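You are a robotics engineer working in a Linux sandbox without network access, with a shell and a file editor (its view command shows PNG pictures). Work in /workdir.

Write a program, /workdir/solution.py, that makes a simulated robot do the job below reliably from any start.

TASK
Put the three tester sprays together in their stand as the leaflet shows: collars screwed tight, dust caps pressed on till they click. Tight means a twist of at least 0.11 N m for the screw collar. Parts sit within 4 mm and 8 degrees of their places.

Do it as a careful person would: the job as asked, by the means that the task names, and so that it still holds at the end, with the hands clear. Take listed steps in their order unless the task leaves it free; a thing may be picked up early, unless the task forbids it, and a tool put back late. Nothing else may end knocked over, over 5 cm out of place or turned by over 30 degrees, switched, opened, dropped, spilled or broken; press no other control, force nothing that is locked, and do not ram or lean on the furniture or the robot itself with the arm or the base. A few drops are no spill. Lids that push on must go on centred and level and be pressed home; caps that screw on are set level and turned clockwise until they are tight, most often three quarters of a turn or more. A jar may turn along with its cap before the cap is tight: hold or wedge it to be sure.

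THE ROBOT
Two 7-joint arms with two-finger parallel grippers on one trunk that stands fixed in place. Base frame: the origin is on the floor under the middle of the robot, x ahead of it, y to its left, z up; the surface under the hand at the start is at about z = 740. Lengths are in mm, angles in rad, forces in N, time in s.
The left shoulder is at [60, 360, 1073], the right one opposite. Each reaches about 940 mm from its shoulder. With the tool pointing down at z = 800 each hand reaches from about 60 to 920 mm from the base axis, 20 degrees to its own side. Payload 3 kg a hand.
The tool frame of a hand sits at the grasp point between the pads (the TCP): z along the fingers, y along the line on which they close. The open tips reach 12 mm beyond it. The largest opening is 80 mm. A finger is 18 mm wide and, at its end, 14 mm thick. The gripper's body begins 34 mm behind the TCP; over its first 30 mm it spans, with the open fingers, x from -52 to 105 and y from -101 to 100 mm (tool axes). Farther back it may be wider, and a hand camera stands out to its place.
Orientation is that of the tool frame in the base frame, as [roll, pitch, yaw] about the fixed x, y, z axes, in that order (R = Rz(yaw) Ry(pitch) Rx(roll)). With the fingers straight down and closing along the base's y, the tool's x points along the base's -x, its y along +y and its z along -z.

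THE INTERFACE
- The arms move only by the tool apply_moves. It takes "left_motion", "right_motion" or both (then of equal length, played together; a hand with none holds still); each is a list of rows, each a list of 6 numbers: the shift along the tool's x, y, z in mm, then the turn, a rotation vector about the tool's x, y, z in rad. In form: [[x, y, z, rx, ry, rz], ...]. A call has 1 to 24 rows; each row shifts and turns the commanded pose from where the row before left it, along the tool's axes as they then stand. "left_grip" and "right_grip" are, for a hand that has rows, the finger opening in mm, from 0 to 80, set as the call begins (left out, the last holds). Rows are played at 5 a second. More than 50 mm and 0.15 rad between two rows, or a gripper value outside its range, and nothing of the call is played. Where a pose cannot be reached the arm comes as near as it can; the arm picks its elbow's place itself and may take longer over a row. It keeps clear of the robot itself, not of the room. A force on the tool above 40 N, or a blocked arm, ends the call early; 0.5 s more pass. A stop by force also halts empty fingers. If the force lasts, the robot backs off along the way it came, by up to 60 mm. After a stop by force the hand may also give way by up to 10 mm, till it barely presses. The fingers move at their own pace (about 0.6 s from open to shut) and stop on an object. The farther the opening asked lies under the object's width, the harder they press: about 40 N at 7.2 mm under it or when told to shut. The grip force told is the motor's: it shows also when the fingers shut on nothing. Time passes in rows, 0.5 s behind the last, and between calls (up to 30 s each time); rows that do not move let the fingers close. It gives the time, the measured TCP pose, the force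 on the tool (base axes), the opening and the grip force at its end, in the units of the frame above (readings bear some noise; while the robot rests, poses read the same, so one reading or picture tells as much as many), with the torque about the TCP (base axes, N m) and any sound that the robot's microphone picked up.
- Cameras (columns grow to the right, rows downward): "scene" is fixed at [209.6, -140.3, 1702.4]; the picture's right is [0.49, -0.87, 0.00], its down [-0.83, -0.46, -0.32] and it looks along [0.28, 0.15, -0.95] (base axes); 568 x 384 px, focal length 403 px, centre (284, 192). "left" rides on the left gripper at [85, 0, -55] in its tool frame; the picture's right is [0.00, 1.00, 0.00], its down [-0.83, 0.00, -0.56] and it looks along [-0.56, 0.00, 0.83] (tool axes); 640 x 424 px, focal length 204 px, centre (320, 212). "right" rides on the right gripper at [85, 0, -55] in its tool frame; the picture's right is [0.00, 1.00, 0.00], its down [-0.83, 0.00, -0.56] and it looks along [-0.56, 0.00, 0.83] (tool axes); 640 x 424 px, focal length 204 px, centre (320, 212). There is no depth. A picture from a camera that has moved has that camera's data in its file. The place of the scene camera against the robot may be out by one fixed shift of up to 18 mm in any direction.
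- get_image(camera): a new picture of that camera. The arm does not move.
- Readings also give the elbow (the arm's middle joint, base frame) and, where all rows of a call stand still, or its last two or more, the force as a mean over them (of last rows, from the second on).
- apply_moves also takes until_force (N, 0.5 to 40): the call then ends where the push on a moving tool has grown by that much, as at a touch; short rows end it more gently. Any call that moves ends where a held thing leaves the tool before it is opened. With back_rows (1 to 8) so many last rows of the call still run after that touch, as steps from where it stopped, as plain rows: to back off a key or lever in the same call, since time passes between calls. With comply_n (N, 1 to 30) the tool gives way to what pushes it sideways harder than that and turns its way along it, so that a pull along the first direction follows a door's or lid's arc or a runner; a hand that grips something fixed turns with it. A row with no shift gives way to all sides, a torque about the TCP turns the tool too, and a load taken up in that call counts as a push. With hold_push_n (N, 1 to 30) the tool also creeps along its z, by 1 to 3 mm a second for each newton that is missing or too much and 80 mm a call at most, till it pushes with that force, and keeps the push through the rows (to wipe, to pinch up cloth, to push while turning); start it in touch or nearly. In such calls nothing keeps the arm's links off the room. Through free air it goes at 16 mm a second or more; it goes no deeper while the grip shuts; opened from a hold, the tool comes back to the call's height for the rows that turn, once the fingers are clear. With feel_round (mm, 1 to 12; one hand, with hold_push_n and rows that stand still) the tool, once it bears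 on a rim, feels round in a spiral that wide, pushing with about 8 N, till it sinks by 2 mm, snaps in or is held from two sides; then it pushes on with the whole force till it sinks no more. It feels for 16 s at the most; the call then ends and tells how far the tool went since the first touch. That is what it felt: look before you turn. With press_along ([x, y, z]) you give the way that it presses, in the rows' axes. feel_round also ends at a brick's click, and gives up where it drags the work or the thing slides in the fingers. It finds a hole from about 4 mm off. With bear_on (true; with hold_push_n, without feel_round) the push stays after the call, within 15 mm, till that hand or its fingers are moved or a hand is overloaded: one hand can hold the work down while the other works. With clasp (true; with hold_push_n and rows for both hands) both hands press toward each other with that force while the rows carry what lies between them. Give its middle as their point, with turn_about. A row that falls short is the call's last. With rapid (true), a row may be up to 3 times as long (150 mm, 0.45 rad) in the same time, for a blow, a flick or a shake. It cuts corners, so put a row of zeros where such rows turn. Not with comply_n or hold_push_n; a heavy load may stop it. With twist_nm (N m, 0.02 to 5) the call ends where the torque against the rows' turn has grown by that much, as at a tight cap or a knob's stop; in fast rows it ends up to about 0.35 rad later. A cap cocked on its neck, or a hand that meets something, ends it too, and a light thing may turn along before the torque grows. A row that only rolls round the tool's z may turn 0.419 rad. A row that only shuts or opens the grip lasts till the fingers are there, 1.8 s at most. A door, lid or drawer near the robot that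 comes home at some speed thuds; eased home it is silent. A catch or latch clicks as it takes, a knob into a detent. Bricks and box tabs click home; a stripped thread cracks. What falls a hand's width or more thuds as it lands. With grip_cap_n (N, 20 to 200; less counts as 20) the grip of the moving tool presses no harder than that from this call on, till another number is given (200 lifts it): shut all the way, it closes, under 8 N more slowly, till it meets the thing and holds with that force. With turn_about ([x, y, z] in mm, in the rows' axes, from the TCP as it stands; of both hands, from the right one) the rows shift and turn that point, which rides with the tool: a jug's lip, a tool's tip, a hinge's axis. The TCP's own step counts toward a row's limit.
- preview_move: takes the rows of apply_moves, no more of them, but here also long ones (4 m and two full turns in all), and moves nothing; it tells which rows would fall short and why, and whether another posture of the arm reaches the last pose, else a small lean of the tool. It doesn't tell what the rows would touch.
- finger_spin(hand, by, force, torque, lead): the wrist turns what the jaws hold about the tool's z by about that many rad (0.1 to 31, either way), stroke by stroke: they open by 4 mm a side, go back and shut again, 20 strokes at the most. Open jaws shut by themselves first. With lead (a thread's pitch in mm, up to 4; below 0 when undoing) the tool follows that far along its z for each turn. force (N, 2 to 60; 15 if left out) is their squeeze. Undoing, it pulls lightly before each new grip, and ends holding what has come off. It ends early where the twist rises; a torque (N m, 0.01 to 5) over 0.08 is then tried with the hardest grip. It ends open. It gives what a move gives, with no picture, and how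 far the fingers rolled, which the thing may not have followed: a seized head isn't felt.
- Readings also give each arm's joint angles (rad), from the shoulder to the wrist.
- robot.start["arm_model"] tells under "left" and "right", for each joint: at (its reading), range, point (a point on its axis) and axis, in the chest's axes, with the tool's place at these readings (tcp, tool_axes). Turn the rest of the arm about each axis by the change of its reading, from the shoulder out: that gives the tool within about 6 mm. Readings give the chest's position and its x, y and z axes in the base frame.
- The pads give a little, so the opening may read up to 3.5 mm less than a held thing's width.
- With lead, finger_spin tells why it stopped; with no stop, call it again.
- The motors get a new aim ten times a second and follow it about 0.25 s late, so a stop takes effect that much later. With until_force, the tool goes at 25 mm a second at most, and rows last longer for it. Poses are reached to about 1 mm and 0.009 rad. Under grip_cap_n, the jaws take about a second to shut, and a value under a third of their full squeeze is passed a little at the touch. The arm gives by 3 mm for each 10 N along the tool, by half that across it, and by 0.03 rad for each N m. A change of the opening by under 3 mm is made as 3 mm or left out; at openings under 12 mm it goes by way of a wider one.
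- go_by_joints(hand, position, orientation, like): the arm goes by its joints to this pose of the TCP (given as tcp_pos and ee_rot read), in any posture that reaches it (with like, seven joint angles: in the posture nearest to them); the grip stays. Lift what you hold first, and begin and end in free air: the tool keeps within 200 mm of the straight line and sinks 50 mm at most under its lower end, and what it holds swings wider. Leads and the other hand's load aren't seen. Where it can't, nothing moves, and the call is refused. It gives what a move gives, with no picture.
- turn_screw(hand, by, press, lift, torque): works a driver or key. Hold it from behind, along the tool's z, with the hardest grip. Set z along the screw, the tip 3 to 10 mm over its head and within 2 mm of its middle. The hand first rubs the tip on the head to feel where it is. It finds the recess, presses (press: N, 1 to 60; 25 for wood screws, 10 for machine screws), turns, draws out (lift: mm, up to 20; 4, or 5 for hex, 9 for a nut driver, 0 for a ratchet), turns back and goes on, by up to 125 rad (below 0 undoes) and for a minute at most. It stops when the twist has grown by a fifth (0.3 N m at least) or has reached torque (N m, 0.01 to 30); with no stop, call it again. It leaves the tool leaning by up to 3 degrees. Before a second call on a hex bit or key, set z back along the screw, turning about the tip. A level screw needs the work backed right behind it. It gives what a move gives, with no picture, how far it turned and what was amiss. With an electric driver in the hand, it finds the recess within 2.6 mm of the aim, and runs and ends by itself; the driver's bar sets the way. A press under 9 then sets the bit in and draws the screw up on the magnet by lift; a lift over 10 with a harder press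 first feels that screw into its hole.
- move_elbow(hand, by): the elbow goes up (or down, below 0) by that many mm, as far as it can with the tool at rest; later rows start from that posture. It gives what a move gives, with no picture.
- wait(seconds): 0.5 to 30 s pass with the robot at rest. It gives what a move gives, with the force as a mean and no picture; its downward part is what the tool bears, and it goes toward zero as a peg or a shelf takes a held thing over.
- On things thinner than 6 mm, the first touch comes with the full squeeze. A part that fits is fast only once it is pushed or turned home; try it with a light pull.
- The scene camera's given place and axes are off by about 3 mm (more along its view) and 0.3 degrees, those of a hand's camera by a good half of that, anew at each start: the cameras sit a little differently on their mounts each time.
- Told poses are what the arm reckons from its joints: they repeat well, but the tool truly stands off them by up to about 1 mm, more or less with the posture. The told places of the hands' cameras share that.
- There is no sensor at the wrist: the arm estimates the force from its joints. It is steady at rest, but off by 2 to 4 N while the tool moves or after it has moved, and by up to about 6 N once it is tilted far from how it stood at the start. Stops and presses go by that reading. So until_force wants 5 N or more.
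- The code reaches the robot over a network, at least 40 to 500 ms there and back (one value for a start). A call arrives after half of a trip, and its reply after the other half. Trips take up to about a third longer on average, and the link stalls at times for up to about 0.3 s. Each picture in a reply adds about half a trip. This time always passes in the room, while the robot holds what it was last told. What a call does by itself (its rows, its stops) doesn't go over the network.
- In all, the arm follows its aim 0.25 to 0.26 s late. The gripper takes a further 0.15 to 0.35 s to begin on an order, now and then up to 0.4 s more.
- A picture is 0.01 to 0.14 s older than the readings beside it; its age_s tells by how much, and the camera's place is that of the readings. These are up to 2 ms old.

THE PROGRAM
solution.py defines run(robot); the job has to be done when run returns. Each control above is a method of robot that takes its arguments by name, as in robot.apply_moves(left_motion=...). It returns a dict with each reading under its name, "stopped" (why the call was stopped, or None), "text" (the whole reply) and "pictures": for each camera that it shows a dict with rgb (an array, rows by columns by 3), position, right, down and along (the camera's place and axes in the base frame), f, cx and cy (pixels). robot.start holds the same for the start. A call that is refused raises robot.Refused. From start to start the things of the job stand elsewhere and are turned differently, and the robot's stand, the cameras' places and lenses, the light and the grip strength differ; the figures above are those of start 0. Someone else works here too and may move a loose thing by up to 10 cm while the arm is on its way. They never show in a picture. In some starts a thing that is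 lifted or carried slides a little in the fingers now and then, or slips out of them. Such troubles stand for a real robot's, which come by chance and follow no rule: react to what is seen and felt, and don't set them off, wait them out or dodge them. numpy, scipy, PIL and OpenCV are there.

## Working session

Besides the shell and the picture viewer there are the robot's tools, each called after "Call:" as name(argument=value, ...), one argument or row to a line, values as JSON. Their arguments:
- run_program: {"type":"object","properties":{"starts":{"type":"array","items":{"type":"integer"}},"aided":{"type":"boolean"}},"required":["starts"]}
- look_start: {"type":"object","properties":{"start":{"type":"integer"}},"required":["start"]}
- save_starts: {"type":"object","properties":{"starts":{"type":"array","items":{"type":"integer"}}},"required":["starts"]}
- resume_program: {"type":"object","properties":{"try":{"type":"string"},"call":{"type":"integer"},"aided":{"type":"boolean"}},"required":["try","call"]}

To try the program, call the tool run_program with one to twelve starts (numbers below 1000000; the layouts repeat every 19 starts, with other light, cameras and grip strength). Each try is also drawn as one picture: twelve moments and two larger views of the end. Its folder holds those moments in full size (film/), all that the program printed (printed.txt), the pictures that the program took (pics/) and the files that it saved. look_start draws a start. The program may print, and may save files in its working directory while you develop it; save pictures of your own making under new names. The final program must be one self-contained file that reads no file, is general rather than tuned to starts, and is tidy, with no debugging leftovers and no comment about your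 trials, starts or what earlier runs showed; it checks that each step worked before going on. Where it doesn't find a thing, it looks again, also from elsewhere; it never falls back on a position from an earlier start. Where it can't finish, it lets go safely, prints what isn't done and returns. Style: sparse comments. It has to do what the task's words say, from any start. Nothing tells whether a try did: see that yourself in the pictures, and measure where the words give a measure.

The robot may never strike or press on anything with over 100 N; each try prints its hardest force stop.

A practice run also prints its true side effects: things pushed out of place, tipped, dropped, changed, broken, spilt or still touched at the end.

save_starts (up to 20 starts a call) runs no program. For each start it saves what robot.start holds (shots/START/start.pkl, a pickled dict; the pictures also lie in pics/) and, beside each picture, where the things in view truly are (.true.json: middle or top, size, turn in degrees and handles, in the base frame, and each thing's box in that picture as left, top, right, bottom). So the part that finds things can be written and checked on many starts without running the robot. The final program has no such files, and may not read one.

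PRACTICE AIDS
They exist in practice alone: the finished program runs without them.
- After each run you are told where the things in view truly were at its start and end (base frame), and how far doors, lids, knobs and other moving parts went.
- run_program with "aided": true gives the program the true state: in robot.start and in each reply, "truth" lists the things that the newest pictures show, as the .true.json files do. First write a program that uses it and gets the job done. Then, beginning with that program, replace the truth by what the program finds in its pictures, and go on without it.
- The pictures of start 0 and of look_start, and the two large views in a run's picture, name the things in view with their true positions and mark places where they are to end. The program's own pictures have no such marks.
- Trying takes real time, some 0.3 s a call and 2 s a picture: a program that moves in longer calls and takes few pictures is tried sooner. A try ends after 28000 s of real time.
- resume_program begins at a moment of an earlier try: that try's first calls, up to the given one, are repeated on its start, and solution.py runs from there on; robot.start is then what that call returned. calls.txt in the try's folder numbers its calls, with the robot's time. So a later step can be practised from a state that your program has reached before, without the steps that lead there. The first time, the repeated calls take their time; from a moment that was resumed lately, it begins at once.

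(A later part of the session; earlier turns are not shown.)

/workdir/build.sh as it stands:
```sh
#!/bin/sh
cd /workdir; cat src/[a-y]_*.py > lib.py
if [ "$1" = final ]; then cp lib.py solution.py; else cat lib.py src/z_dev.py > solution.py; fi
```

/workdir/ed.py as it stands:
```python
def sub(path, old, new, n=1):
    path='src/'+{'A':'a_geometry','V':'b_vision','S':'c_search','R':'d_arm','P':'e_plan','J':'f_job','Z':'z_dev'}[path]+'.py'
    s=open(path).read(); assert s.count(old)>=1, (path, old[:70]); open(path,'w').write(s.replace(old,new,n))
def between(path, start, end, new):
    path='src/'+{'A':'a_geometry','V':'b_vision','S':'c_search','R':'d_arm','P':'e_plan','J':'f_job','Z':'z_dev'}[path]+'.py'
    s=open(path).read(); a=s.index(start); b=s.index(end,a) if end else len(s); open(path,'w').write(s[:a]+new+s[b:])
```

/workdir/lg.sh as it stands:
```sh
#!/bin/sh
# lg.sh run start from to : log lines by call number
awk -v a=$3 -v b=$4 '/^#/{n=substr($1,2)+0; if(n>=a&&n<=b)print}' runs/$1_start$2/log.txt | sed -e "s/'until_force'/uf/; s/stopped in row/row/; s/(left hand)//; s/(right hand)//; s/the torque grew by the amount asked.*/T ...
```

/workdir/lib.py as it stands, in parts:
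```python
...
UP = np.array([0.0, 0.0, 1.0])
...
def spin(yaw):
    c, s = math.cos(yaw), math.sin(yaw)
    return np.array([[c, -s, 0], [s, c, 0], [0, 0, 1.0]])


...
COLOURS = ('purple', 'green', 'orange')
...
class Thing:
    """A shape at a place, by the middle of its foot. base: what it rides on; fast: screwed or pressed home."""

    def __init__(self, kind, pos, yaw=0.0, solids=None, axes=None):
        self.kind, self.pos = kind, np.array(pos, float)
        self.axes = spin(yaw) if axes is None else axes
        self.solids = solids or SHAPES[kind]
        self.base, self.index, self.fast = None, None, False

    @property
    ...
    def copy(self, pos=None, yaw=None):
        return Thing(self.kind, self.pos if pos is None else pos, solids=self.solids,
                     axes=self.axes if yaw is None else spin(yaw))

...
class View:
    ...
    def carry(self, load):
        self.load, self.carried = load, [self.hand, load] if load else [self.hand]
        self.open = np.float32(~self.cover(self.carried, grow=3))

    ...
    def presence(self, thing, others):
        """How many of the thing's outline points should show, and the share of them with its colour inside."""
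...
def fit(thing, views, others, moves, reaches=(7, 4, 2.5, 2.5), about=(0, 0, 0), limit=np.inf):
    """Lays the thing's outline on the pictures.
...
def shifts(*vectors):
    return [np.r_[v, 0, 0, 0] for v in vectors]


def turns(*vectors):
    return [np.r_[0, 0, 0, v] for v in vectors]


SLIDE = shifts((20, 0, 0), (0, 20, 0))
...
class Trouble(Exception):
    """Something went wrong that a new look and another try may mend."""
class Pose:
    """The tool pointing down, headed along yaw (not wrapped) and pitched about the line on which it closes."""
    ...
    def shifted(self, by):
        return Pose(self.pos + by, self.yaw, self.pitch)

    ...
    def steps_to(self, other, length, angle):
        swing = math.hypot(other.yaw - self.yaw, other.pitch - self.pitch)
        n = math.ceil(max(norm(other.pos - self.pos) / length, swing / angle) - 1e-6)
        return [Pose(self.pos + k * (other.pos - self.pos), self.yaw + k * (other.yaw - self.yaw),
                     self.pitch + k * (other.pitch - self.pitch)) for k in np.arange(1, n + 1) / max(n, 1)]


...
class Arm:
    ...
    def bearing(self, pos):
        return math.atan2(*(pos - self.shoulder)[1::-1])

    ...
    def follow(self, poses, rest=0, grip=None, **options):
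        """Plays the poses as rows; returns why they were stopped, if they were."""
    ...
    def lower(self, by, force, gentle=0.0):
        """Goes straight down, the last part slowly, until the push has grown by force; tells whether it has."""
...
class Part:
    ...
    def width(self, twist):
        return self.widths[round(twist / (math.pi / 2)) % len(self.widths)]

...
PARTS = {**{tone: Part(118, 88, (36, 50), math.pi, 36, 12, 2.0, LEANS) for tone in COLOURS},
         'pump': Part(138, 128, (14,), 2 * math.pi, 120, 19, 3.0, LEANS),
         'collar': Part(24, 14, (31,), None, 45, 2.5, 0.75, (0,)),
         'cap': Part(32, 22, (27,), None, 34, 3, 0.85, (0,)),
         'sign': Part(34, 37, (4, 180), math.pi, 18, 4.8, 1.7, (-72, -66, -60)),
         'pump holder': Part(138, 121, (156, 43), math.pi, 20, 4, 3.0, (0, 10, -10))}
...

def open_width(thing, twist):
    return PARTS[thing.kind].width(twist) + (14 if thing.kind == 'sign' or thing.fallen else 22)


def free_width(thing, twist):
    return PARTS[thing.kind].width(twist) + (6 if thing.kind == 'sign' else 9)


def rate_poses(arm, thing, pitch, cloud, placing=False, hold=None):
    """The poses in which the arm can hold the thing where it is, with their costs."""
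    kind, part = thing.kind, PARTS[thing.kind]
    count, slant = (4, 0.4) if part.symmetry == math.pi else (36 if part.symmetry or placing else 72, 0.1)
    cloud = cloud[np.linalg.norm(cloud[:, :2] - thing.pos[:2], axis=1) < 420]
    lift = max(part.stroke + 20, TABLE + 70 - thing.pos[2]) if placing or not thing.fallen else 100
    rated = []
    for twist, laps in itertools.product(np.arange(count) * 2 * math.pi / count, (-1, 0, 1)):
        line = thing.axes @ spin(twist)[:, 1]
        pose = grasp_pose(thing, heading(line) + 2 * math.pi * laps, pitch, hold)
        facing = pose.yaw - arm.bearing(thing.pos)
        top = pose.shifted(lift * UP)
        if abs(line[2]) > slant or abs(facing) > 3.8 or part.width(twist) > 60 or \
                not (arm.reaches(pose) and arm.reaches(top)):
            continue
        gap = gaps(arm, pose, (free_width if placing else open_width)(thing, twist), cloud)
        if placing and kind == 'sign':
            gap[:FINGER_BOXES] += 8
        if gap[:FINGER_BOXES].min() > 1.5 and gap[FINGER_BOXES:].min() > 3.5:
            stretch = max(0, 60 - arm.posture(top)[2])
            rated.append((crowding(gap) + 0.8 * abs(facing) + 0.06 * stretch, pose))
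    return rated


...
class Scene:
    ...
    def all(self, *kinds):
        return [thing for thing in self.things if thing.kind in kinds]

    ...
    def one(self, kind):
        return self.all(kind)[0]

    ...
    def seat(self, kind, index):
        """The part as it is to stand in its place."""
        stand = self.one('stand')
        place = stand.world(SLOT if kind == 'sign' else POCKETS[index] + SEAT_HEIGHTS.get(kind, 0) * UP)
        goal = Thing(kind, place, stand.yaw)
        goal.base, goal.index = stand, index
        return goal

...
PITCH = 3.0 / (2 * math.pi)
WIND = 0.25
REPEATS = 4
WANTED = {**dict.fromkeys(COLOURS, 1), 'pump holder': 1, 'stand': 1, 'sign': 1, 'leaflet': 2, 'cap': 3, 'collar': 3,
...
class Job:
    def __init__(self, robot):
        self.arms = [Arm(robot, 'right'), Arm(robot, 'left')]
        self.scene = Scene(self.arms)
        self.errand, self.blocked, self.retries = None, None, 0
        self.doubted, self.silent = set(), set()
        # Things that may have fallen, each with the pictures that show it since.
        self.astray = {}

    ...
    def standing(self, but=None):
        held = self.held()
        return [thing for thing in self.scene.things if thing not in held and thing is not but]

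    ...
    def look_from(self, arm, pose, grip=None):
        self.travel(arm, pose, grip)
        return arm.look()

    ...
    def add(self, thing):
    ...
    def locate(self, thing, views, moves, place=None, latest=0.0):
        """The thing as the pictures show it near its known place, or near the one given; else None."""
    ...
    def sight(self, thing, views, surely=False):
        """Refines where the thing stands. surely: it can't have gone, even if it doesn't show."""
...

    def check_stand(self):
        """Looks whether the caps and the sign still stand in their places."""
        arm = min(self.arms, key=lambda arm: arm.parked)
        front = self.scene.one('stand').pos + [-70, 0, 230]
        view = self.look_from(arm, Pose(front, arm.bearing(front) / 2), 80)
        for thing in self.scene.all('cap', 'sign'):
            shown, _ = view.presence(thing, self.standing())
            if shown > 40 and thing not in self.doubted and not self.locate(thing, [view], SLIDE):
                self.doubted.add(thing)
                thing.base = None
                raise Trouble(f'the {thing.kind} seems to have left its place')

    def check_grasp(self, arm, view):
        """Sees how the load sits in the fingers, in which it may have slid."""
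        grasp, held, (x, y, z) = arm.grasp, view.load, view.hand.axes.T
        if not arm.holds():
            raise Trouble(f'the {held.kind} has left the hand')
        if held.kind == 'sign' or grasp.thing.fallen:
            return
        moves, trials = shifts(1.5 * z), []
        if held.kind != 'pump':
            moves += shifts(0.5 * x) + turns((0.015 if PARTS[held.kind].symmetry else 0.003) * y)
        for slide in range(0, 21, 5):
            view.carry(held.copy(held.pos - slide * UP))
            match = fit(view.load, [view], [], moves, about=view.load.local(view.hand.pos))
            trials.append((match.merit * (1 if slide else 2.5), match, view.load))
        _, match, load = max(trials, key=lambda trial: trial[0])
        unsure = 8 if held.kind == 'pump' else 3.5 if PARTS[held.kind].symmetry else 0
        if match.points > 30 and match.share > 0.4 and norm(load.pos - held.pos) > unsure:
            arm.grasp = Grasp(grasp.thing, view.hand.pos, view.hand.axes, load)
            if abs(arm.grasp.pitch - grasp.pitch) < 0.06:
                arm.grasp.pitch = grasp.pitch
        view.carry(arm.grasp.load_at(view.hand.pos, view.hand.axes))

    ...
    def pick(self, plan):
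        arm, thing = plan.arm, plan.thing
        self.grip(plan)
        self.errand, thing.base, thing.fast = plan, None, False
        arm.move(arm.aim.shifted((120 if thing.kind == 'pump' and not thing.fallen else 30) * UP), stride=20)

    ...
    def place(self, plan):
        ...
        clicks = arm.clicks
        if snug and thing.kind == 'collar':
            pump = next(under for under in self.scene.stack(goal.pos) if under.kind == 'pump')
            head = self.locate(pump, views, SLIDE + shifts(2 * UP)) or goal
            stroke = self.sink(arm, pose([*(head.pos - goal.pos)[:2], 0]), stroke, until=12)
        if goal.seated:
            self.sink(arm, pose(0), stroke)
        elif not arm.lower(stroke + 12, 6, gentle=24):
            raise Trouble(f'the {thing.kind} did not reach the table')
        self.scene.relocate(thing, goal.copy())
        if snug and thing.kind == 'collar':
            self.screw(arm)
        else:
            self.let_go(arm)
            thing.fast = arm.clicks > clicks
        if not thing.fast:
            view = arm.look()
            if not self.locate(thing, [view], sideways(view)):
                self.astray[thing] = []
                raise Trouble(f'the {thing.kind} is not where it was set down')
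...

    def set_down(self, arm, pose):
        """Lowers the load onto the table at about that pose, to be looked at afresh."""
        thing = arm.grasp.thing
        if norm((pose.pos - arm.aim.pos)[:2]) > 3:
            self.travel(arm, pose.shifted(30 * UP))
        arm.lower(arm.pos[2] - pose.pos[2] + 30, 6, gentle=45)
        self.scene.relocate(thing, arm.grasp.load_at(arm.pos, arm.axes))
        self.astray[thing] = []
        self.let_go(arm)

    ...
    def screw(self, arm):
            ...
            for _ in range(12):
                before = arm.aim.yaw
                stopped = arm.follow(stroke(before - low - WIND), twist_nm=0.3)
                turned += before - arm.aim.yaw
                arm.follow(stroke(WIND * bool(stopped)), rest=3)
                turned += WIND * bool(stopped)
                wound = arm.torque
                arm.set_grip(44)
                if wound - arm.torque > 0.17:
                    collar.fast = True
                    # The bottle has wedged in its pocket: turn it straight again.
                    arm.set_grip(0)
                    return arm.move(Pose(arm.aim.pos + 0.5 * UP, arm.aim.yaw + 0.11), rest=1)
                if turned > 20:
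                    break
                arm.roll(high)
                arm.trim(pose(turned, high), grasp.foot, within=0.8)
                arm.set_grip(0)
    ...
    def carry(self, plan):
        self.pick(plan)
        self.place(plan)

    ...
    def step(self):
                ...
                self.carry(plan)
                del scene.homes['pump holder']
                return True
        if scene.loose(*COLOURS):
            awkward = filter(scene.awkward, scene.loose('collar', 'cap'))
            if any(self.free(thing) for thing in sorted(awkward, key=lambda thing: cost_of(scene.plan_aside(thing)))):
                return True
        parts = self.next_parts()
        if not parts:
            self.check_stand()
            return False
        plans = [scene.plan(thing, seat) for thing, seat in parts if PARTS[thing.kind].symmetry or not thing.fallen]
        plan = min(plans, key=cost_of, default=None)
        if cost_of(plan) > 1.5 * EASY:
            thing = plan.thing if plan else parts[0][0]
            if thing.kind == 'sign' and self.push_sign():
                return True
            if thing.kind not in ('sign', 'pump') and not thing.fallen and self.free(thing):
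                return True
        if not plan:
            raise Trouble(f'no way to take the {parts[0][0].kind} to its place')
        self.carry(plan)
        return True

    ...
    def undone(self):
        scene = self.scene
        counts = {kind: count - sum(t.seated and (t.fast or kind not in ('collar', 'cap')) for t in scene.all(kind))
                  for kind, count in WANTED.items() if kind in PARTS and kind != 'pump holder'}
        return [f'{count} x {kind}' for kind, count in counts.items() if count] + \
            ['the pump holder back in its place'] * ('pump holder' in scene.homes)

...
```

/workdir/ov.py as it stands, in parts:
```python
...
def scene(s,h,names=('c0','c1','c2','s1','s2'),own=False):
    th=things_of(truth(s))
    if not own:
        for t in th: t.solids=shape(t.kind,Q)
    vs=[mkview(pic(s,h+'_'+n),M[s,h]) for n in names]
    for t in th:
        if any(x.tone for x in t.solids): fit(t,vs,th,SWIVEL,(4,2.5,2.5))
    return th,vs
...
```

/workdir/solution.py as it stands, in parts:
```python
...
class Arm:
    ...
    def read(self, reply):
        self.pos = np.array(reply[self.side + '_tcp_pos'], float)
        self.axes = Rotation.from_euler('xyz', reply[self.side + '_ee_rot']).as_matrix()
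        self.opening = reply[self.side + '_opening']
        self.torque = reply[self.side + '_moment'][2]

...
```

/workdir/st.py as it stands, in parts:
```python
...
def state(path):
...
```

View /workdir/v/a.png

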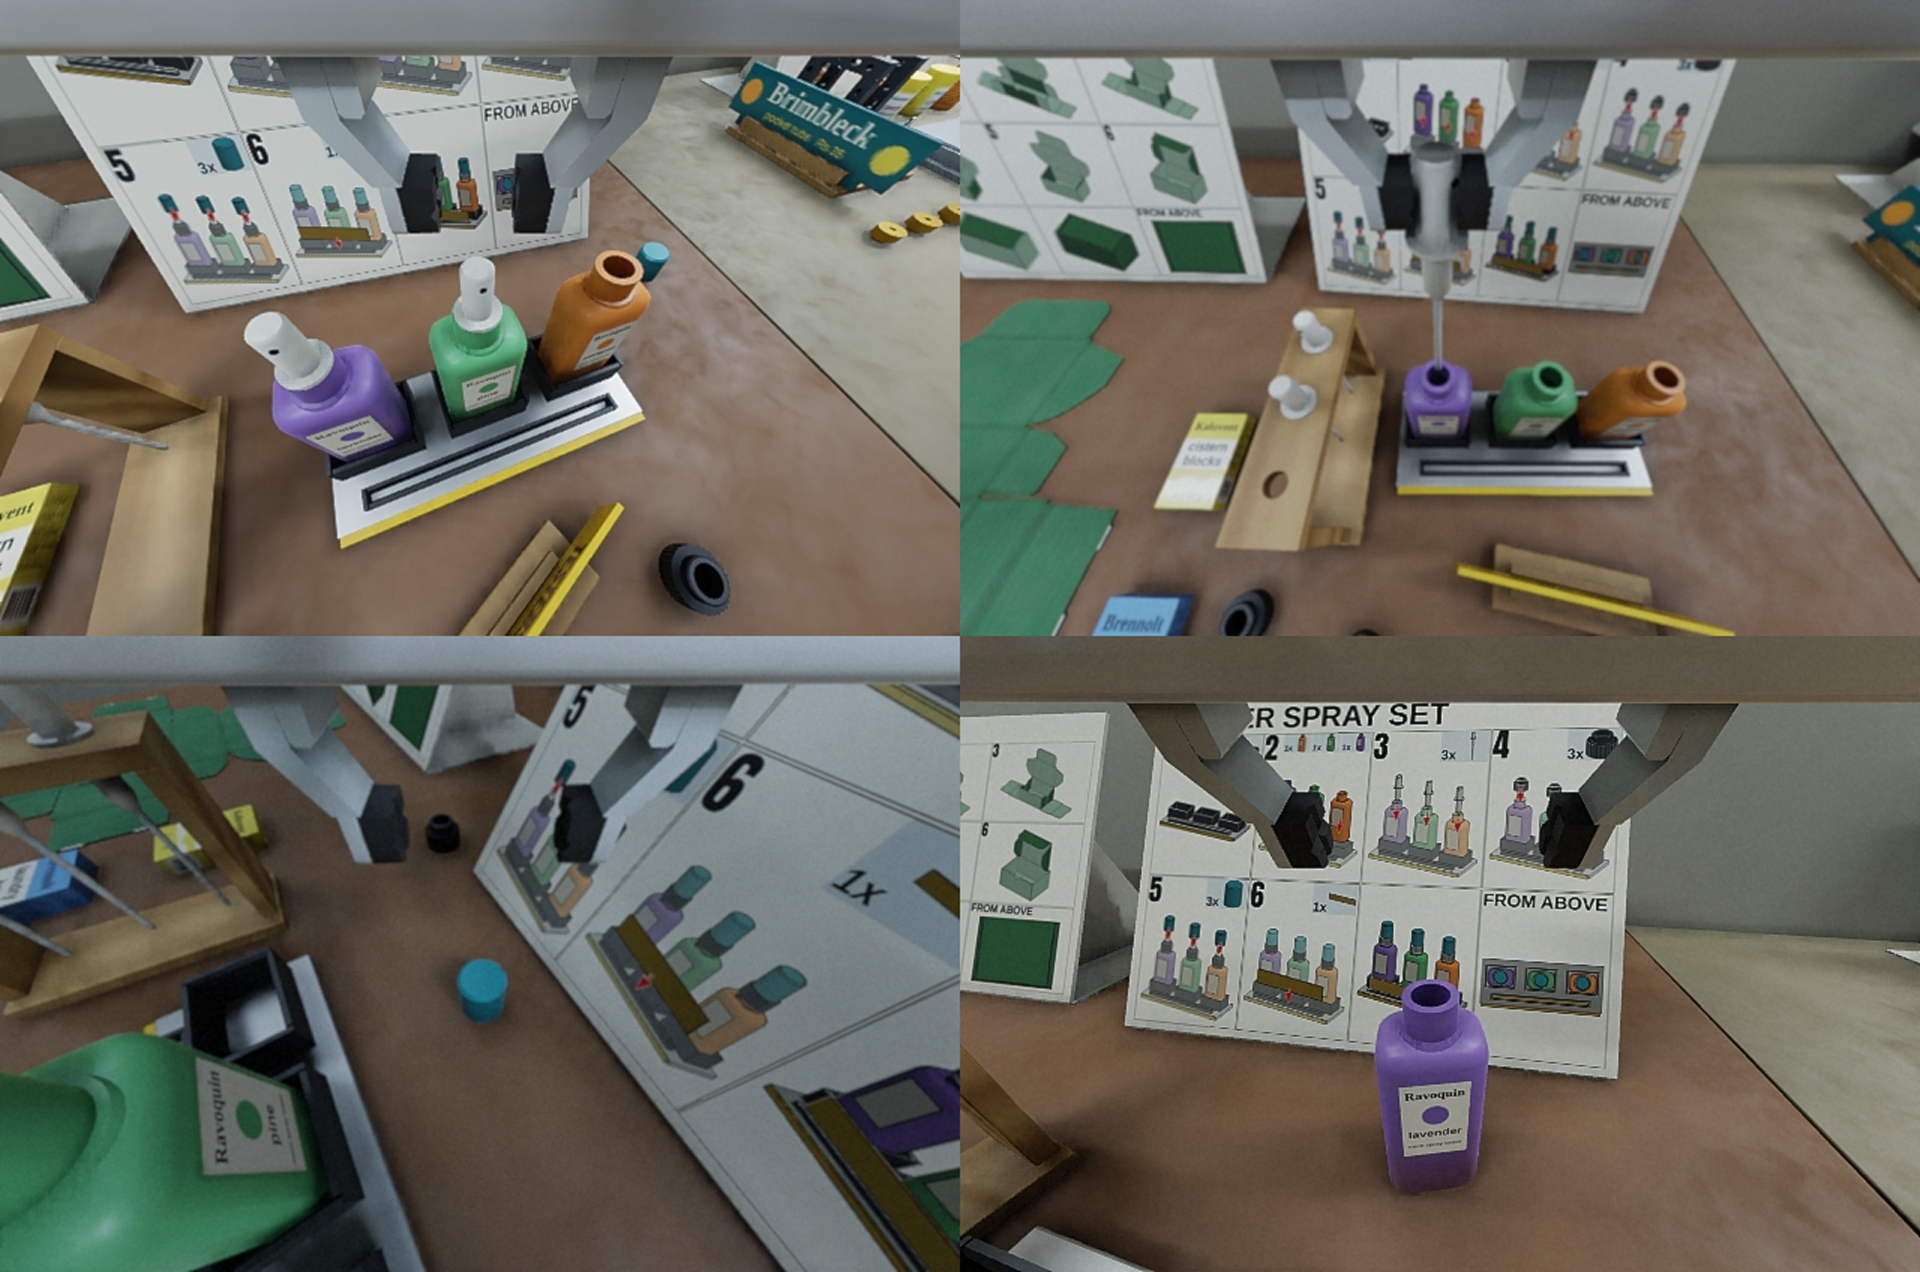

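```bash
cd /workdir && ./lg.sh 035 55 443 541 150 | sed -E "s/ yaw \S+ F/ F/; s/Mz.*op/op/; s/\{uf: 6\}//" | awk '!/trim/' ; echo; ./lg.sh 035 51 255 374 150 | sed -E "s/ yaw \S+ F.*//; s/\{uf: 6\}//" | awk '!/trim/' | awk '{if($3=="r"){printf "%s %s %s; ",$5,$6,$7}else print}'
```

```text
#443 857s PICK cap right cost 2 at [ 540. -128.  740.] yaw 25 pitch 0 to [739. -54. 874.] seat real 1825
#445 866s     r 21 {'grip': 49.0} [539.0 -128.9 807.6] F [1.5 0.8 0.4] op 48.60 
#446 866s   locate cap 1 True n 117 sh 0.97 0.98 d [-0.4 0.5] 0.0 at [539.6 -127.5 740.0] TRUE[1.4 -0.5 0.0] dyaw 76.0
#448 870s   locate cap 2 True n 231 sh 0.96 1.00 d [0.1 -0.9] 0.0 at [539.7 -128.4 740.0] TRUE[1.3 0.4 0.0] dyaw 76.0
#450 873s     r 7 {uf: 8} [540.2 -128.8 762.1] F [1.4 -1.5 1.5] op 48.60 
#451 875s     r 1 {'grip': 0.0} [540.2 -128.8 762.1] F [1.4 -1.2 1.7] op 27.30 
#452 876s PLACE cap real 1845
#454 880s   inhand cap n dfoot [-0.1 -0.0 0.0] dpitch 0.0 before TRUE[0.9 -0.3 -0.2] dy after TRUE[0.9 -0.4 -0.2] dyaw 76.1 tilt 1
#454 880s   locate stand 1 True n 376 sh 0.87 0.87 d [-1.7 1.2] 0.0 at [723.4 24.5 740.0] TRUE[1.6 -1.5 0.0] dyaw -0.1
#456 884s   inhand cap n dfoot [-1.3 -0.0 1.3] dpitch 0.0 before TRUE[1.3 -0.4 0.2] dya after TRUE[0.1 -0.8 1.5] dyaw 76.6
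#456 884s   locate stand 2 True n 1191 sh 0.73 0.72 d [0.6 -0.6] -0.0 at [724.1 24.0 740.0] TRUE[0.9 -1.0 0.0] dyaw -0.0
#456 884s   locate collar 2 True n 60 sh 0.53 0.62 d [-1.1 -0.6] 0.0 at [737.5 -54.0 857.0] TRUE[1.5 -0.0 0.0] dyaw -63.5
#456 884s SINK  real 1861
#459 889s     r 13  [736.8 -54.3 902.7] F [2.0 -0.4 1.2] op 27.30 row 10 : TOUCH
#463 893s     r 8  [735.9 -54.6 902.7] F [1.4 1.4 -0.4] op 27.30 row 5 : TOUCH
#466 896s     r 8  [737.1 -55.2 902.6] F [1.1 -1.6 0.7] op 27.30 row 5 : TOUCH
#470 900s     r 8  [736.5 -53.7 902.5] F [1.3 -1.5 1.8] op 27.30 row 4 : TOUCH
#474 905s     r 8  [735.7 -55.2 902.7] F [1.2 -1.5 2.0] op 27.30 row 5 : TOUCH
#478 909s     r 8  [736.0 -53.4 902.5] F [1.3 0.0 0.9] op 27.30 row 5 : TOUCH
#482 913s     r 8  [737.7 -53.9 902.3] F [0.6 -0.5 0.3] op 27.30 row 4 : TOUCH
#485 916s     r 8  [734.9 -54.1 902.6] F [2.8 -0.3 0.6] op 27.30 row 4 : TOUCH
#489 920s     r 8  [736.3 -56.1 902.7] F [1.1 -0.2 1.0] op 27.30 row 5 : TOUCH
#493 924s     r 8  [737.5 -54.6 902.5] F [1.2 -2.3 2.5] op 27.30 row 5 : TOUCH
#497 929s     r 8  [737.5 -53.1 902.7] F [1.3 -0.2 1.5] op 27.30 row 5 : TOUCH
#501 933s     r 8  [737.9 -56.0 902.8] F [1.9 -0.6 1.2] op 27.30 row 5 : TOUCH
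#505 937s     r 8  [734.7 -55.5 902.7] F [2.0 -0.8 1.5] op 27.30 row 4 : TOUCH
#508 940s     r 8  [736.2 -52.7 902.6] F [1.1 -1.7 1.0] op 27.30 row 4 : TOUCH
#512 944s     r 8  [734.2 -53.0 902.6] F [1.2 -0.2 1.7] op 27.30 row 4 : TOUCH
#516 948s     r 8  [738.4 -55.1 902.7] F [0.8 -1.5 0.3] op 27.30 row 5 : TOUCH
#520 952s     r 8  [735.3 -56.1 902.7] F [1.4 -1.3 1.4] op 27.30 row 5 : TOUCH
#523 956s     r 8  [736.1 -53.2 902.7] F [0.5 -1.2 1.1] op 27.30 row 5 : TOUCH
#527 960s     r 8  [733.9 -54.1 902.7] F [1.3 -1.0 0.6] op 27.30 row 4 : TOUCH
#531 964s     r 8  [737.1 -56.8 902.6] F [2.1 -2.5 1.0] op 27.30 row 5 : TOUCH
#535 969s     r 8  [739.0 -54.1 896.1] F [1.6 -0.6 2.4] op 27.30 row 8 : TOUCH
#536 970s     r 1 {'grip': 36.0} [738.5 -54.1 896.0] F [2.0 -1.7 0.8] op 36.20 
#538 972s   locate cap 1 True n 77 sh 0.65 0.66 d [-0.3 0.7] -3.5 at [739.8 -53.0 874.0] TRUE[-0.8 -1.0 0.0] dyaw 79.3
#538 972s PRESS  real 2056
#539 973s     r 1 {'grip': 0.0} [738.4 -53.8 940.2] F [0.5 -0.8 1.0] op 0.00 
#541 977s     r 9 {uf: 18} [740.8 -53.8 917.5] F [1.7 -1.8 3.2] op 0.00 heard: snap | row 9 : TOUCH

#255 511s PLACE collar real 1104
#257 514s   inhand collar n dfoot [-0.5 0.0 0.3] dpitch 0.0 before TRUE[0.9 1.1 -0.1] dya after TRUE[1.0 0.6 0.2] dyaw -18.3
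#257 514s   locate stand 1 True n 305 sh 0.91 0.91 d [-1.6 1.0] 0.6 at [617.1 -101.3 740.0] TRUE[2.9 -0.7 0.0] dyaw -0.6
#259 518s   inhand collar n dfoot [-0.3 -0.0 0.2] dpitch 0.0 before TRUE[1.0 0.7 0.3] dyaw after TRUE[0.7 0.6 0.6] dyaw -18.4
#259 518s   locate stand 2 True n 1089 sh 0.80 0.83 d [1.5 -1.0] -0.7 at [618.6 -102.3 740.0] TRUE[1.4 0.3 0.0] dyaw 0.1
#259 518s   locate orange 2 True n 107 sh 0.70 0.73 d [-0.2 0.1] 0.6 at [622.1 -181.2 750.0] TRUE[1.9 0.2 0.0] dyaw -1.6
#259 518s   locate pump 2 True n 110 sh 0.82 0.94 d [0.7 0.3] 0.0 at [622.2 -181.2 760.0] TRUE[1.8 0.2 0.0] dyaw 0.2
#259 518s SINK  real 1123
[620.4 -182.0 889.5]; #262 523s SINK  real 1136
[621.5 -181.8 881.5]; [620.6 -181.6 881.5]; [620.1 -182.7 881.5]; [621.7 -182.6 881.6]; [620.5 -181.4 881.4]; [618.8 -182.1 881.6]; [620.9 -182.6 881.5]; [620.8 -180.9 881.4]; [619.7 -181.2 881.5]; [622.4 -180.4 881.0]; [619.4 -182.3 881.7]; [621.3 -180.8 881.6]; [621.0 -184.0 881.4]; [622.5 -181.1 881.1]; [619.6 -180.5 881.5]; [620.3 -183.3 881.6]; [622.5 -182.6 881.7]; [620.8 -179.6 881.7]; [620.0 -182.1 881.4]; [622.0 -184.1 881.6]; [621.9 -181.5 881.4]; [619.3 -182.9 881.6]; [621.4 -182.5 881.4]; [619.0 -182.1 881.5]; [620.0 -180.2 881.6]; [618.4 -180.9 881.6]; [619.8 -184.2 881.5]; [621.7 -179.7 881.4]; [621.2 -183.3 881.6]; [622.7 -181.8 880.6]; [618.8 -183.0 877.0]; #373 638s SCREW  real 1470
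{'twist_nm': 0.3} [618.2; 
```

```bash
cd /workdir && n=$(grep "TROUBLE in sink" runs/035_start42/log.txt | head -1 | sed 's/#\([0-9]*\).*/\1/'); m=$(grep "PLACE cap" runs/035_start42/log.txt | sed 's/#\([0-9]*\).*/\1/' | awk -v n=$n '$1<n' | tail -1); ./lg.sh 035 42 $m $((n+45)) 150 | sed -E "s/ yaw \S+ F.*//; s/\{uf: 6\}//" | awk '!/trim/' | awk '{if($3=="r"||$3=="l"){printf "%s %s %s; ",$5,$6,$7}else print}' | grep -v -E "locate (pump|purple|green|orange|sign)"; cat pk.py | head -30
```

```text
#292 590s PLACE cap real 1237
#294 594s   inhand cap n dfoot [1.5 0.0 0.4] dpitch 0.0 before TRUE[-0.5 0.7 -0.5] dy after TRUE[-0.9 2.1 -0.1] dyaw 32.7
#294 594s   locate stand 1 True n 432 sh 0.70 0.70 d [1.2 -0.2] -0.2 at [682.7 -92.3 740.0] TRUE[-0.7 1.3 0.0] dyaw 0.5
#296 598s   inhand cap n dfoot [-1.2 -0.0 1.3] dpitch 0.0 before TRUE[0.2 0.7 0.8] dyaw after TRUE[-0.9 0.2 2.2] dyaw 32.9
#296 598s   locate stand 2 True n 1260 sh 0.75 0.80 d [-0.7 0.3] 0.2 at [682.0 -92.1 740.0] TRUE[0.0 1.1 0.0] dyaw 0.4
#296 598s   locate collar 2 True n 77 sh 0.77 0.82 d [0.7 -0.2] 0.0 at [694.0 -95.5 857.0] TRUE[-1.0 0.5 0.0] dyaw -19.1
#296 598s SINK  real 1256
[695.0 -95.3 902.7]; [693.9 -95.2 902.6]; [694.4 -96.2 902.8]; [694.4 -94.2 902.6]; [692.8 -95.3 902.8]; [693.9 -95.7 902.9]; [696.2 -95.6 902.7]; [695.1 -94.7 902.4]; [693.1 -96.4 902.9]; [693.3 -94.6 902.7]; [694.7 -96.8 902.8]; [696.2 -95.5 902.7]; [695.5 -94.7 902.5]; [693.1 -93.4 903.0]; [695.9 -96.6 902.8]; [694.9 -93.7 902.6]; [693.3 -96.8 902.6]; [692.7 -94.7 902.8]; [695.0 -97.3 902.8]; [696.3 -94.3 902.9]; [692.1 -95.8 902.6]; [694.0 -93.8 902.4]; [693.3 -96.9 902.6]; [695.2 -95.7 902.7]; [695.6 -92.9 902.8]; [693.9 -98.4 902.7]; [693.7 -93.5 902.5]; [692.2 -93.5 902.6]; [692.2 -97.7 902.8]; [694.4 -92.6 902.7]; [691.3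 -94.1 902.7]; [697.2 -96.5 902.7]; [695.7 -97.4 902.7]; [697.6 -94.9 902.6]; [691.1 -96.5 902.9]; [696.7 -93.4 902.6]; [693.5 -92.3 902.5]; [694.4 -97.4 902.6]; [694.8 -98.3 902.6]; [690.8 -94.6 902.6]; #447 769s TROUBLE in sink the cap did not reach its place
#447 769s TROUBLE in place the cap did not reach its place
#447 769s WITHDRAW  real 1632
#449 772s WITHDRAW  real 1637
#449 772s SURVEY  real 1637
#462 792s   locate stand 6 True n 2881 sh 0.77 0.76 d [0.4 0.9] 0.2 at [682.4 -91.2 740.0] TRUE[-0.4 0.2 0.0] dyaw 0.1
#462 792s   locate cap 6 True n 189 sh 0.84 0.65 d [0.1 -1.4] 0.0 at [639.6 -257.2 740.0] TRUE[-1.6 0.2 0.0] dyaw -23.0
#462 792s PLACE cap real 1681
#465 802s   inhand cap n dfoot [1.1 0.0 -1.4] dpitch 0.0 before TRUE[-0.2 -0.0 2.1] dy after TRUE[0.4 -1.0 0.7] dyaw 33.4
#465 802s   locate stand 1 True n 804 sh 0.75 0.75 d [-0.2 0.9] -0.2 at [682.2 -90.3 740.0] TRUE[-0.2 -0.7 0.0] dyaw 0.3
#467 806s   inhand cap n dfoot [-0.9 0.0 1.3] dpitch 0.0 before TRUE[0.5 0.8 0.5] dyaw after TRUE[-0.3 0.4 1.7] dyaw 33.5
#467 806s   locate stand 2 True n 1649 sh 0.75 0.81 d [-0.2 -1.3] 0.0 at [682.0 -91.6 740.0] TRUE[-0.0 0.6 0.0] dyaw 0.3
#467 806s   locate collar 2 True n 80 sh 0.78 0.87 d [1.2 0.2] 0.0 at [695.3 -94.8 857.0] TRUE[-1.3 -0.2 0.0] dyaw -18.1
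#467 806s SINK  real 1706
[696.4 -94.0 896.0]; {'grip': 36.0} [696.4; #473 814s   locate cap 1 True n 75 sh 0.65 0.66 d [-0.2 0.4] -2.0 at [695.5 -93.8 874.0] TRUE[-1.5 -0.2 0.0] dyaw 35.5
#473 814s PRESS  real 1720
{'grip': 0.0} [695.8; {uf: 18} [695.7; #477 820s PICK cap right cost 1 at [ 640. -257.  740.] yaw 35 pitch 0 to [ 674. -170.  874.] seat real 1730
{'grip': 49.0} [638.9; #479 824s   locate cap 1 True n 70 sh 1.00 1.00 d [-1.4 0.9] 0.0 at [638.3 -256.3 740.0] TRUE[-0.3 -0.7 0.0] dyaw -23.0
#481 828s   locate cap 2 True n 183 sh 0.97 0.97 d [0.4 -0.8] 0.0 at [638.6 -257.2 740.0] TRUE[-0.6 0.2 0.0] dyaw -23.0
{uf: 8} [638.3; {'grip': 0.0} [638.3; #485 835s PLACE cap real 1747
#487 838s   inhand cap n dfoot [1.2 -0.0 0.2] dpitch 0.0 before TRUE[-0.3 1.0 0.2] dya after TRUE[-0.4 2.3 0.4] dyaw -22.6
#487 838s   locate stand 1 True n 363 sh 0.90 0.90 d [0.3 -0.2] 0.3 at [682.3 -91.8 740.0] TRUE[-0.3 0.8 0.0] dyaw 0.0
#489 842s   inhand cap n dfoot [-1.1 0.0 1.2] dpitch 0.0 before TRUE[0.4 0.4 0.3] dyaw after TRUE[-0.7 0.2 1.5] dyaw -22.7
#489 842s   locate stand 2 True n 1136 sh 0.83 0.80 d [0.1 0.1] -0.2 at [682.4 -91.7 740.0] TRUE[-0.4 0.7 0.0] dyaw 0.2
#489 842s   locate collar 2 True n 77 sh 0.67 0.71 d [0.2 1.1] 0.0 at [674.1 -169.5 857.0] TRUE[-1.1 0.5 0.0] dyaw 55.4
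#489 842s SINK  real 1765
[674.7 -168.8 896.3]; 
import re,sys,glob,collections
R=collections.defaultdict(list)
for run in sys.argv[1:]:
  for f in sorted(glob.glob(f'runs/{run}_start*/log.txt')):
    kind=None;n=None
    for l in open(f):
        m=re.search(r's PLACE (.*?) real',l)
        if m: kind=m[1]; kind='bottle' if kind in('green','purple','orange') else kind
        if ' SINK ' in l:
            if n is not None: R[k0].append((n,f[5:-8],n0))
            n=0; k0=kind; n0=l.split()[0]
        elif n is not None and 'until_force' in l: n+=1
        elif n is not None and ("'grip'" in l or 'SCREW' in l or 'TROUBLE' in l): R[k0].append((n,f[5:-8],n0)); n=None
for k,v in R.items():
    print(k,sorted(collections.Counter(x[0] for x in v).items()),[f'{x[1]}{x[2]}:{x[0]}' for x in v if x[0]>(1 if k in('bottle','pump') else 5)][:16])
```

```bash
cd /workdir && cp -r src bak/src035 && PYTHONPATH=. python3 - <<'E'
from ed import *
sub('J',"WIND = 0.25\n","THREAD, WIND = 12.8, 0.25\n")
sub('J',"""                if wound - arm.torque > 0.17:
""","""                # The torque reading strays, so it counts only once the thread can have run out.
                if wound - arm.torque > 0.17 and turned > THREAD + (not stopped):
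""")
sub('J',"""            raise Trouble(f'the {thing.kind} did not reach the table')
""","""            raise Trouble(f'the {thing.kind} did not reach the table')
        if thing.kind == 'sign':
            self.draw_back(arm)
""")
sub('J',"""    def set_down(self, arm, pose):
""","""    def draw_back(self, arm):
        \"\"\"Draws the sign against its slot's near end: the far end may lie on the lip without being felt.\"\"\"
        arm.follow(arm.aim.steps_to(arm.aim.shifted(spin(arm.aim.yaw) @ [2.5, 0, 1]), 0.7, 1), until_force=5)
        arm.lower(8, 6, gentle=8)

    def set_down(self, arm, pose):
""")
between('J',"    def check_stand(self):","    def check_grasp(self, arm, view):",'''    def check_stand(self):
        """Looks whether the caps and the sign still stand in their places, and whether the sign stands level."""
        arm, stand, sign = min(self.arms, key=lambda arm: arm.parked), self.scene.one('stand'), self.scene.one('sign')
        front = stand.pos + [-70, 0, 230]
        view = self.look_from(arm, Pose(front, arm.bearing(front) / 2), 80)
        self.sight(stand, [view], surely=True)
        for thing in self.scene.all('cap', 'sign'):
            shown, _ = view.presence(thing, self.standing())
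            if shown > 40 and thing not in self.doubted and not self.locate(thing, [view], SLIDE):
                self.doubted.add(thing)
                thing.base = None
                raise Trouble(f'the {thing.kind} seems to have left its place')
        seen, moves = sign.copy(yaw=stand.yaw), SLIDE + shifts(2 * UP) + turns(0.002 * UP, 0.03 * sign.axes[:, 1])
        match = fit(seen, [view], self.standing(but=sign), moves, limit=4)
        sign.fast = match.points < 60 or abs(seen.axes[2, 0]) < 0.018

''')
sub('J',"""        if not parts:
            self.check_stand()
            return False
""","""        if not parts:
            self.check_stand()
            sign = scene.one('sign')
            plan = not sign.fast and self.reseats < 2 and scene.plan(sign, scene.seat('sign', 0))
            if plan:
                self.reseats += 1
                self.carry(plan)
            return bool(plan)
""")
sub('J',"self.errand, self.blocked, self.retries = None, None, 0","self.errand, self.blocked, self.retries, self.reseats = None, None, 0, 0")
sub('J',"(t.fast or kind not in ('collar', 'cap')) for t in scene.all(kind))","(t.fast or kind in (*COLOURS, 'pump')) for t in scene.all(kind))")
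sub('A',"fast: screwed or pressed home.","fast: it is right home.")
E
awk 'length>120' src/[a-y]*.py; ./build.sh; cat res.sh exp_stop.py; ls runs/035_start54/state* | tail -5; cat ed.py
```

```text
#!/bin/sh
# res.sh statefile [extra python]: dev build that resumes from that state
./build.sh; (echo "RESUME=__import__('json').loads(r'''$(cat $1)''')"; echo "$2") >> solution.py
_step=Job.step
def step(self):
    if not self.scene.loose(*STOP): print('DONE'); return False
    return _step(self)
Job.step=step
runs/035_start54/state366s.json
runs/035_start54/state373s.json
runs/035_start54/state415s.json
runs/035_start54/state418w.json
runs/035_start54/state422w.json
def sub(path, old, new, n=1):
    path='src/'+{'A':'a_geometry','V':'b_vision','S':'c_search','R':'d_arm','P':'e_plan','J':'f_job','Z':'z_dev'}[path]+'.py'
    s=open(path).read(); assert s.count(old)>=1, (path, old[:70]); open(path,'w').write(s.replace(old,new,n))
def between(path, start, end, new):
    path='src/'+{'A':'a_geometry','V':'b_vision','S':'c_search','R':'d_arm','P':'e_plan','J':'f_job','Z':'z_dev'}[path]+'.py'
    s=open(path).read(); a=s.index(start); b=s.index(end,a) if end else len(s); open(path,'w').write(s[:a]+new+s[b:])
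```

```bash
cd /workdir && ./res.sh runs/035_start54/state415s.json && python3 -c "import ast;ast.parse(open('solution.py').read())"
```

```text
(no output)
```

Call:
resume_program(
  try="035_start54",
  call=415,
  aided=true,
)

```text
start 54: the program ran to its end; ended at 866 s after 7 calls; force stops 0; side effects: none; picture: runs/036_start54/film.png
truly, at the start (base frame, mm): tester stand middle [699.0, 102.0, 758.0], turned -87.0 degrees; purple spray bottle middle [536.0, -99.0, 799.0], turned 85.0 degrees; mist pump middle [646.0, 318.0, 823.0], turned -86.0 degrees; green spray bottle middle [725.0, -115.0, 799.0], turned -76.0 degrees; mist pump middle [694.0, 322.0, 823.0], turned -86.0 degrees; orange spray bottle middle [648.0, -106.0, 799.0], turned 169.0 degrees; mist pump middle [742.0, 325.0, 823.0], turned -86.0 degrees; tester sign middle [577.0, 129.0, 767.0], turned -64.0 degrees; screw collar middle [565.0, 284.0, 752.0], turned 48.0 degrees; dust cap middle [793.0, -106.0, 756.0], turned -26.0 degrees; screw collar middle [820.0, 42.0, 752.0], turned 30.0 degrees; dust cap middle [483.0, -122.0, 756.0], turned -22.0 degrees; screw collar middle [802.0, 187.0, 752.0], turned -113.0 degrees; dust cap middle [499.0, 133.0, 756.0], turned -162.0 degrees; laundry bar carton middle [559.0, 415.0, 749.0], turned -90.0 degrees; pump holder middle [694.0, 322.0, 801.0], turned -86.0 degrees
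truly, at the end (base frame, mm): tester stand middle [699.0, 102.0, 758.0], turned -87.0 degrees; purple spray bottle middle [708.0, 180.0, 809.0], turned 93.0 degrees; mist pump middle [707.0, 180.0, 829.0], turned -87.0 degrees; green spray bottle middle [711.0, 102.0, 809.0], turned -87.0 degrees; mist pump middle [711.0, 102.0, 829.0], turned -86.0 degrees; orange spray bottle middle [716.0, 25.0, 809.0], turned -83.0 degrees; mist pump middle [716.0, 25.0, 829.0], turned -84.0 degrees; tester sign middle [671.0, 102.0, 771.0], turned -87.0 degrees; screw collar middle [716.0, 25.0, 869.0], turned -56.0 degrees; dust cap middle [716.0, 25.0, 889.0], turned -10.0 degrees; screw collar middle [711.0, 102.0, 869.0], turned -21.0 degrees; dust cap middle [708.0, 180.0, 889.0], turned -4.0 degrees; screw collar middle [708.0, 180.0, 869.0], turned -156.0 degrees; dust cap middle [711.0, 102.0, 889.0], turned -174.0 degrees; green mailer right front ear middle [526.0, 592.0, 741.0], turned to -0.0 degrees (shut 90.0, open 0.0); green mailer front wall middle [525.0, 695.0, 741.0], turned to 0.0 degrees (shut 90.0, open 0.0)
truly, parts that move: green mailer right front ear turns from 90 (shut) to 0 (open) degrees: -0 at the start, -0 to -0 on the way, -0 at the end; green mailer front wall turns from 90 (shut) to 0 (open) degrees: 0 at the start, 0 to 0 on the way, 0 at the end
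Not done: 1 x sign
```

```bash
cd /workdir && PYTHONPATH=. python3 - <<'E'
from ed import *
between('P',"def open_width(thing, twist):","def rate_poses(",'''def free_width(thing, twist):
    return PARTS[thing.kind].width(twist) + (6 if thing.kind == 'sign' else 9)


def open_width(thing, twist):
    if thing.kind == 'sign':
        return free_width(thing, twist) + 8 * (not thing.seated)
    return PARTS[thing.kind].width(twist) + (14 if thing.fallen else 22)


''')
sub('P',"if placing and kind == 'sign':","if kind == 'sign' and thing.seated:")
E
./res.sh runs/035_start54/state415s.json; cat st.py | head -30; export OMP_NUM_THREADS=1; python3 - <<'E'
from st import *
j=state('runs/035_start54/state415s.json'); s=j.scene if hasattr(j,'scene') else j
p=s.plan(s.one('sign'),s.seat('sign',0)); print(p and (p.cost,p.arm.side,p.pick.pos,p.pick.yaw,p.pick.pitch))
E
```

```text
# load a saved state offline
from lib import *
import lib,json,time,sys
def state(path):
    d=json.load(open(path)); j=Job.__new__(Job); arms=[]
    for side,e in zip(('right','left'),d['arms']):
        a=Arm.__new__(Arm); a.side,a.sign=side,1 if side=='left' else -1
        a.shoulder,a.roll_range,a.mount,a.parked,a.clicks,a.grasp=np.array(e['shoulder']),e['rr'],np.array(e['mount']),e['parked'],0,None
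        a.aim=Pose(*e['aim']); a.pos,a.axes,a.opening=a.aim.pos,a.aim.axes,40; arms.append(a)
    j.arms=arms; j.scene=Scene(arms); T=j.scene.things
    def mk(e):
        t=Thing(e[0],e[1],axes=np.array(e[2])); t.index,t.fast=e[4],e[5]; t.solids=t.solids[:e[6]]; return t
    T+=[mk(e) for e in d['things']]
    for t,e in zip(T,d['things']): t.base=None if e[3] is None else T[e[3]]
    j.scene.clutter=np.array(d['clutter'],float).reshape(-1,3); j.scene.homes={k:mk(e) for k,e in d['homes'].items()}
    return j
def show(p): return 'NONE' if p is None else f"{p.arm.side[0]} cost {p.cost:.0f} pick {math.degrees(p.pick.yaw):.0f}/{math.degrees(p.pick.pitch):.0f} place {math.degrees(p.place.yaw):.0f}/{math.degrees(p.place.pitch):.0f} to {p.goal.pos.round()}"
(np.float64(21.947643391718564), 'right', array([676.15747436,  13.68985729, 787.        ]), -1.5200797226772798, -1.2566370614359172)
```

Call:
resume_program(
  try="035_start54",
  call=415,
  aided=true,
)

```text
start 54: the program ran to its end; ended at 910 s after 36 calls; force stops 0; side effects: none; picture: runs/037_start54/film.png
truly, at the start (base frame, mm): tester stand middle [699.0, 102.0, 758.0], turned -87.0 degrees; purple spray bottle middle [536.0, -99.0, 799.0], turned 85.0 degrees; mist pump middle [646.0, 318.0, 823.0], turned -86.0 degrees; green spray bottle middle [725.0, -115.0, 799.0], turned -76.0 degrees; mist pump middle [694.0, 322.0, 823.0], turned -86.0 degrees; orange spray bottle middle [648.0, -106.0, 799.0], turned 169.0 degrees; mist pump middle [742.0, 325.0, 823.0], turned -86.0 degrees; tester sign middle [577.0, 129.0, 767.0], turned -64.0 degrees; screw collar middle [565.0, 284.0, 752.0], turned 48.0 degrees; dust cap middle [793.0, -106.0, 756.0], turned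 -26.0 degrees; screw collar middle [820.0, 42.0, 752.0], turned 30.0 degrees; dust cap middle [483.0, -122.0, 756.0], turned -22.0 degrees; screw collar middle [802.0, 187.0, 752.0], turned -113.0 degrees; dust cap middle [499.0, 133.0, 756.0], turned -162.0 degrees; laundry bar carton middle [559.0, 415.0, 749.0], turned -90.0 degrees; pump holder middle [694.0, 322.0, 801.0], turned -86.0 degrees
truly, at the end (base frame, mm): tester stand middle [699.0, 102.0, 758.0], turned -87.0 degrees; purple spray bottle middle [708.0, 180.0, 809.0], turned 94.0 degrees; green spray bottle middle [711.0, 102.0, 809.0], turned -87.0 degrees; orange spray bottle middle [716.0, 25.0, 809.0], turned -82.0 degrees; tester sign middle [672.0, 100.0, 767.0], turned -87.0 degrees; screw collar middle [716.0, 25.0, 869.0], turned -56.0 degrees; dust cap middle [716.0, 25.0, 889.0], turned -9.0 degrees; screw collar middle [711.0, 102.0, 869.0], turned -21.0 degrees; dust cap middle [708.0, 180.0, 889.0], turned -4.0 degrees; screw collar middle [708.0, 180.0, 869.0], turned -156.0 degrees; dust cap middle [711.0, 102.0, 889.0], turned -174.0 degrees; green mailer right front ear middle [526.0, 592.0, 741.0], turned to -0.0 degrees (shut 90.0, open 0.0); green mailer front wall middle [525.0, 695.0, 741.0], turned to 0.0 degrees (shut 90.0, open 0.0); laundry bar carton middle [559.0, 415.0, 749.0], turned -90.0 degrees; green mailer right outer wall middle [610.0, 581.0, 741.0], turned to -0.0 degrees (shut 90.0, open 0.0); green mailer right wall top middle [610.0, 547.0, 741.0], turned to 0.0 degrees (shut 90.0, open 0.0)
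truly, parts that move: green mailer right front ear turns from 90 (shut) to 0 (open) degrees: -0 at the start, -0 to -0 on the way, -0 at the end; green mailer front wall turns from 90 (shut) to 0 (open) degrees: 0 at the start, 0 to 0 on the way, 0 at the end; green mailer right outer wall turns from 90 (shut) to 0 (open) degrees: -0 at the start, -0 to -0 on the way, -0 at the end; green mailer right wall top turns from 90 (shut) to 0 (open) degrees: 0 at the start, 0 to 0 on the way, 0 at the end
All parts are in place.
```

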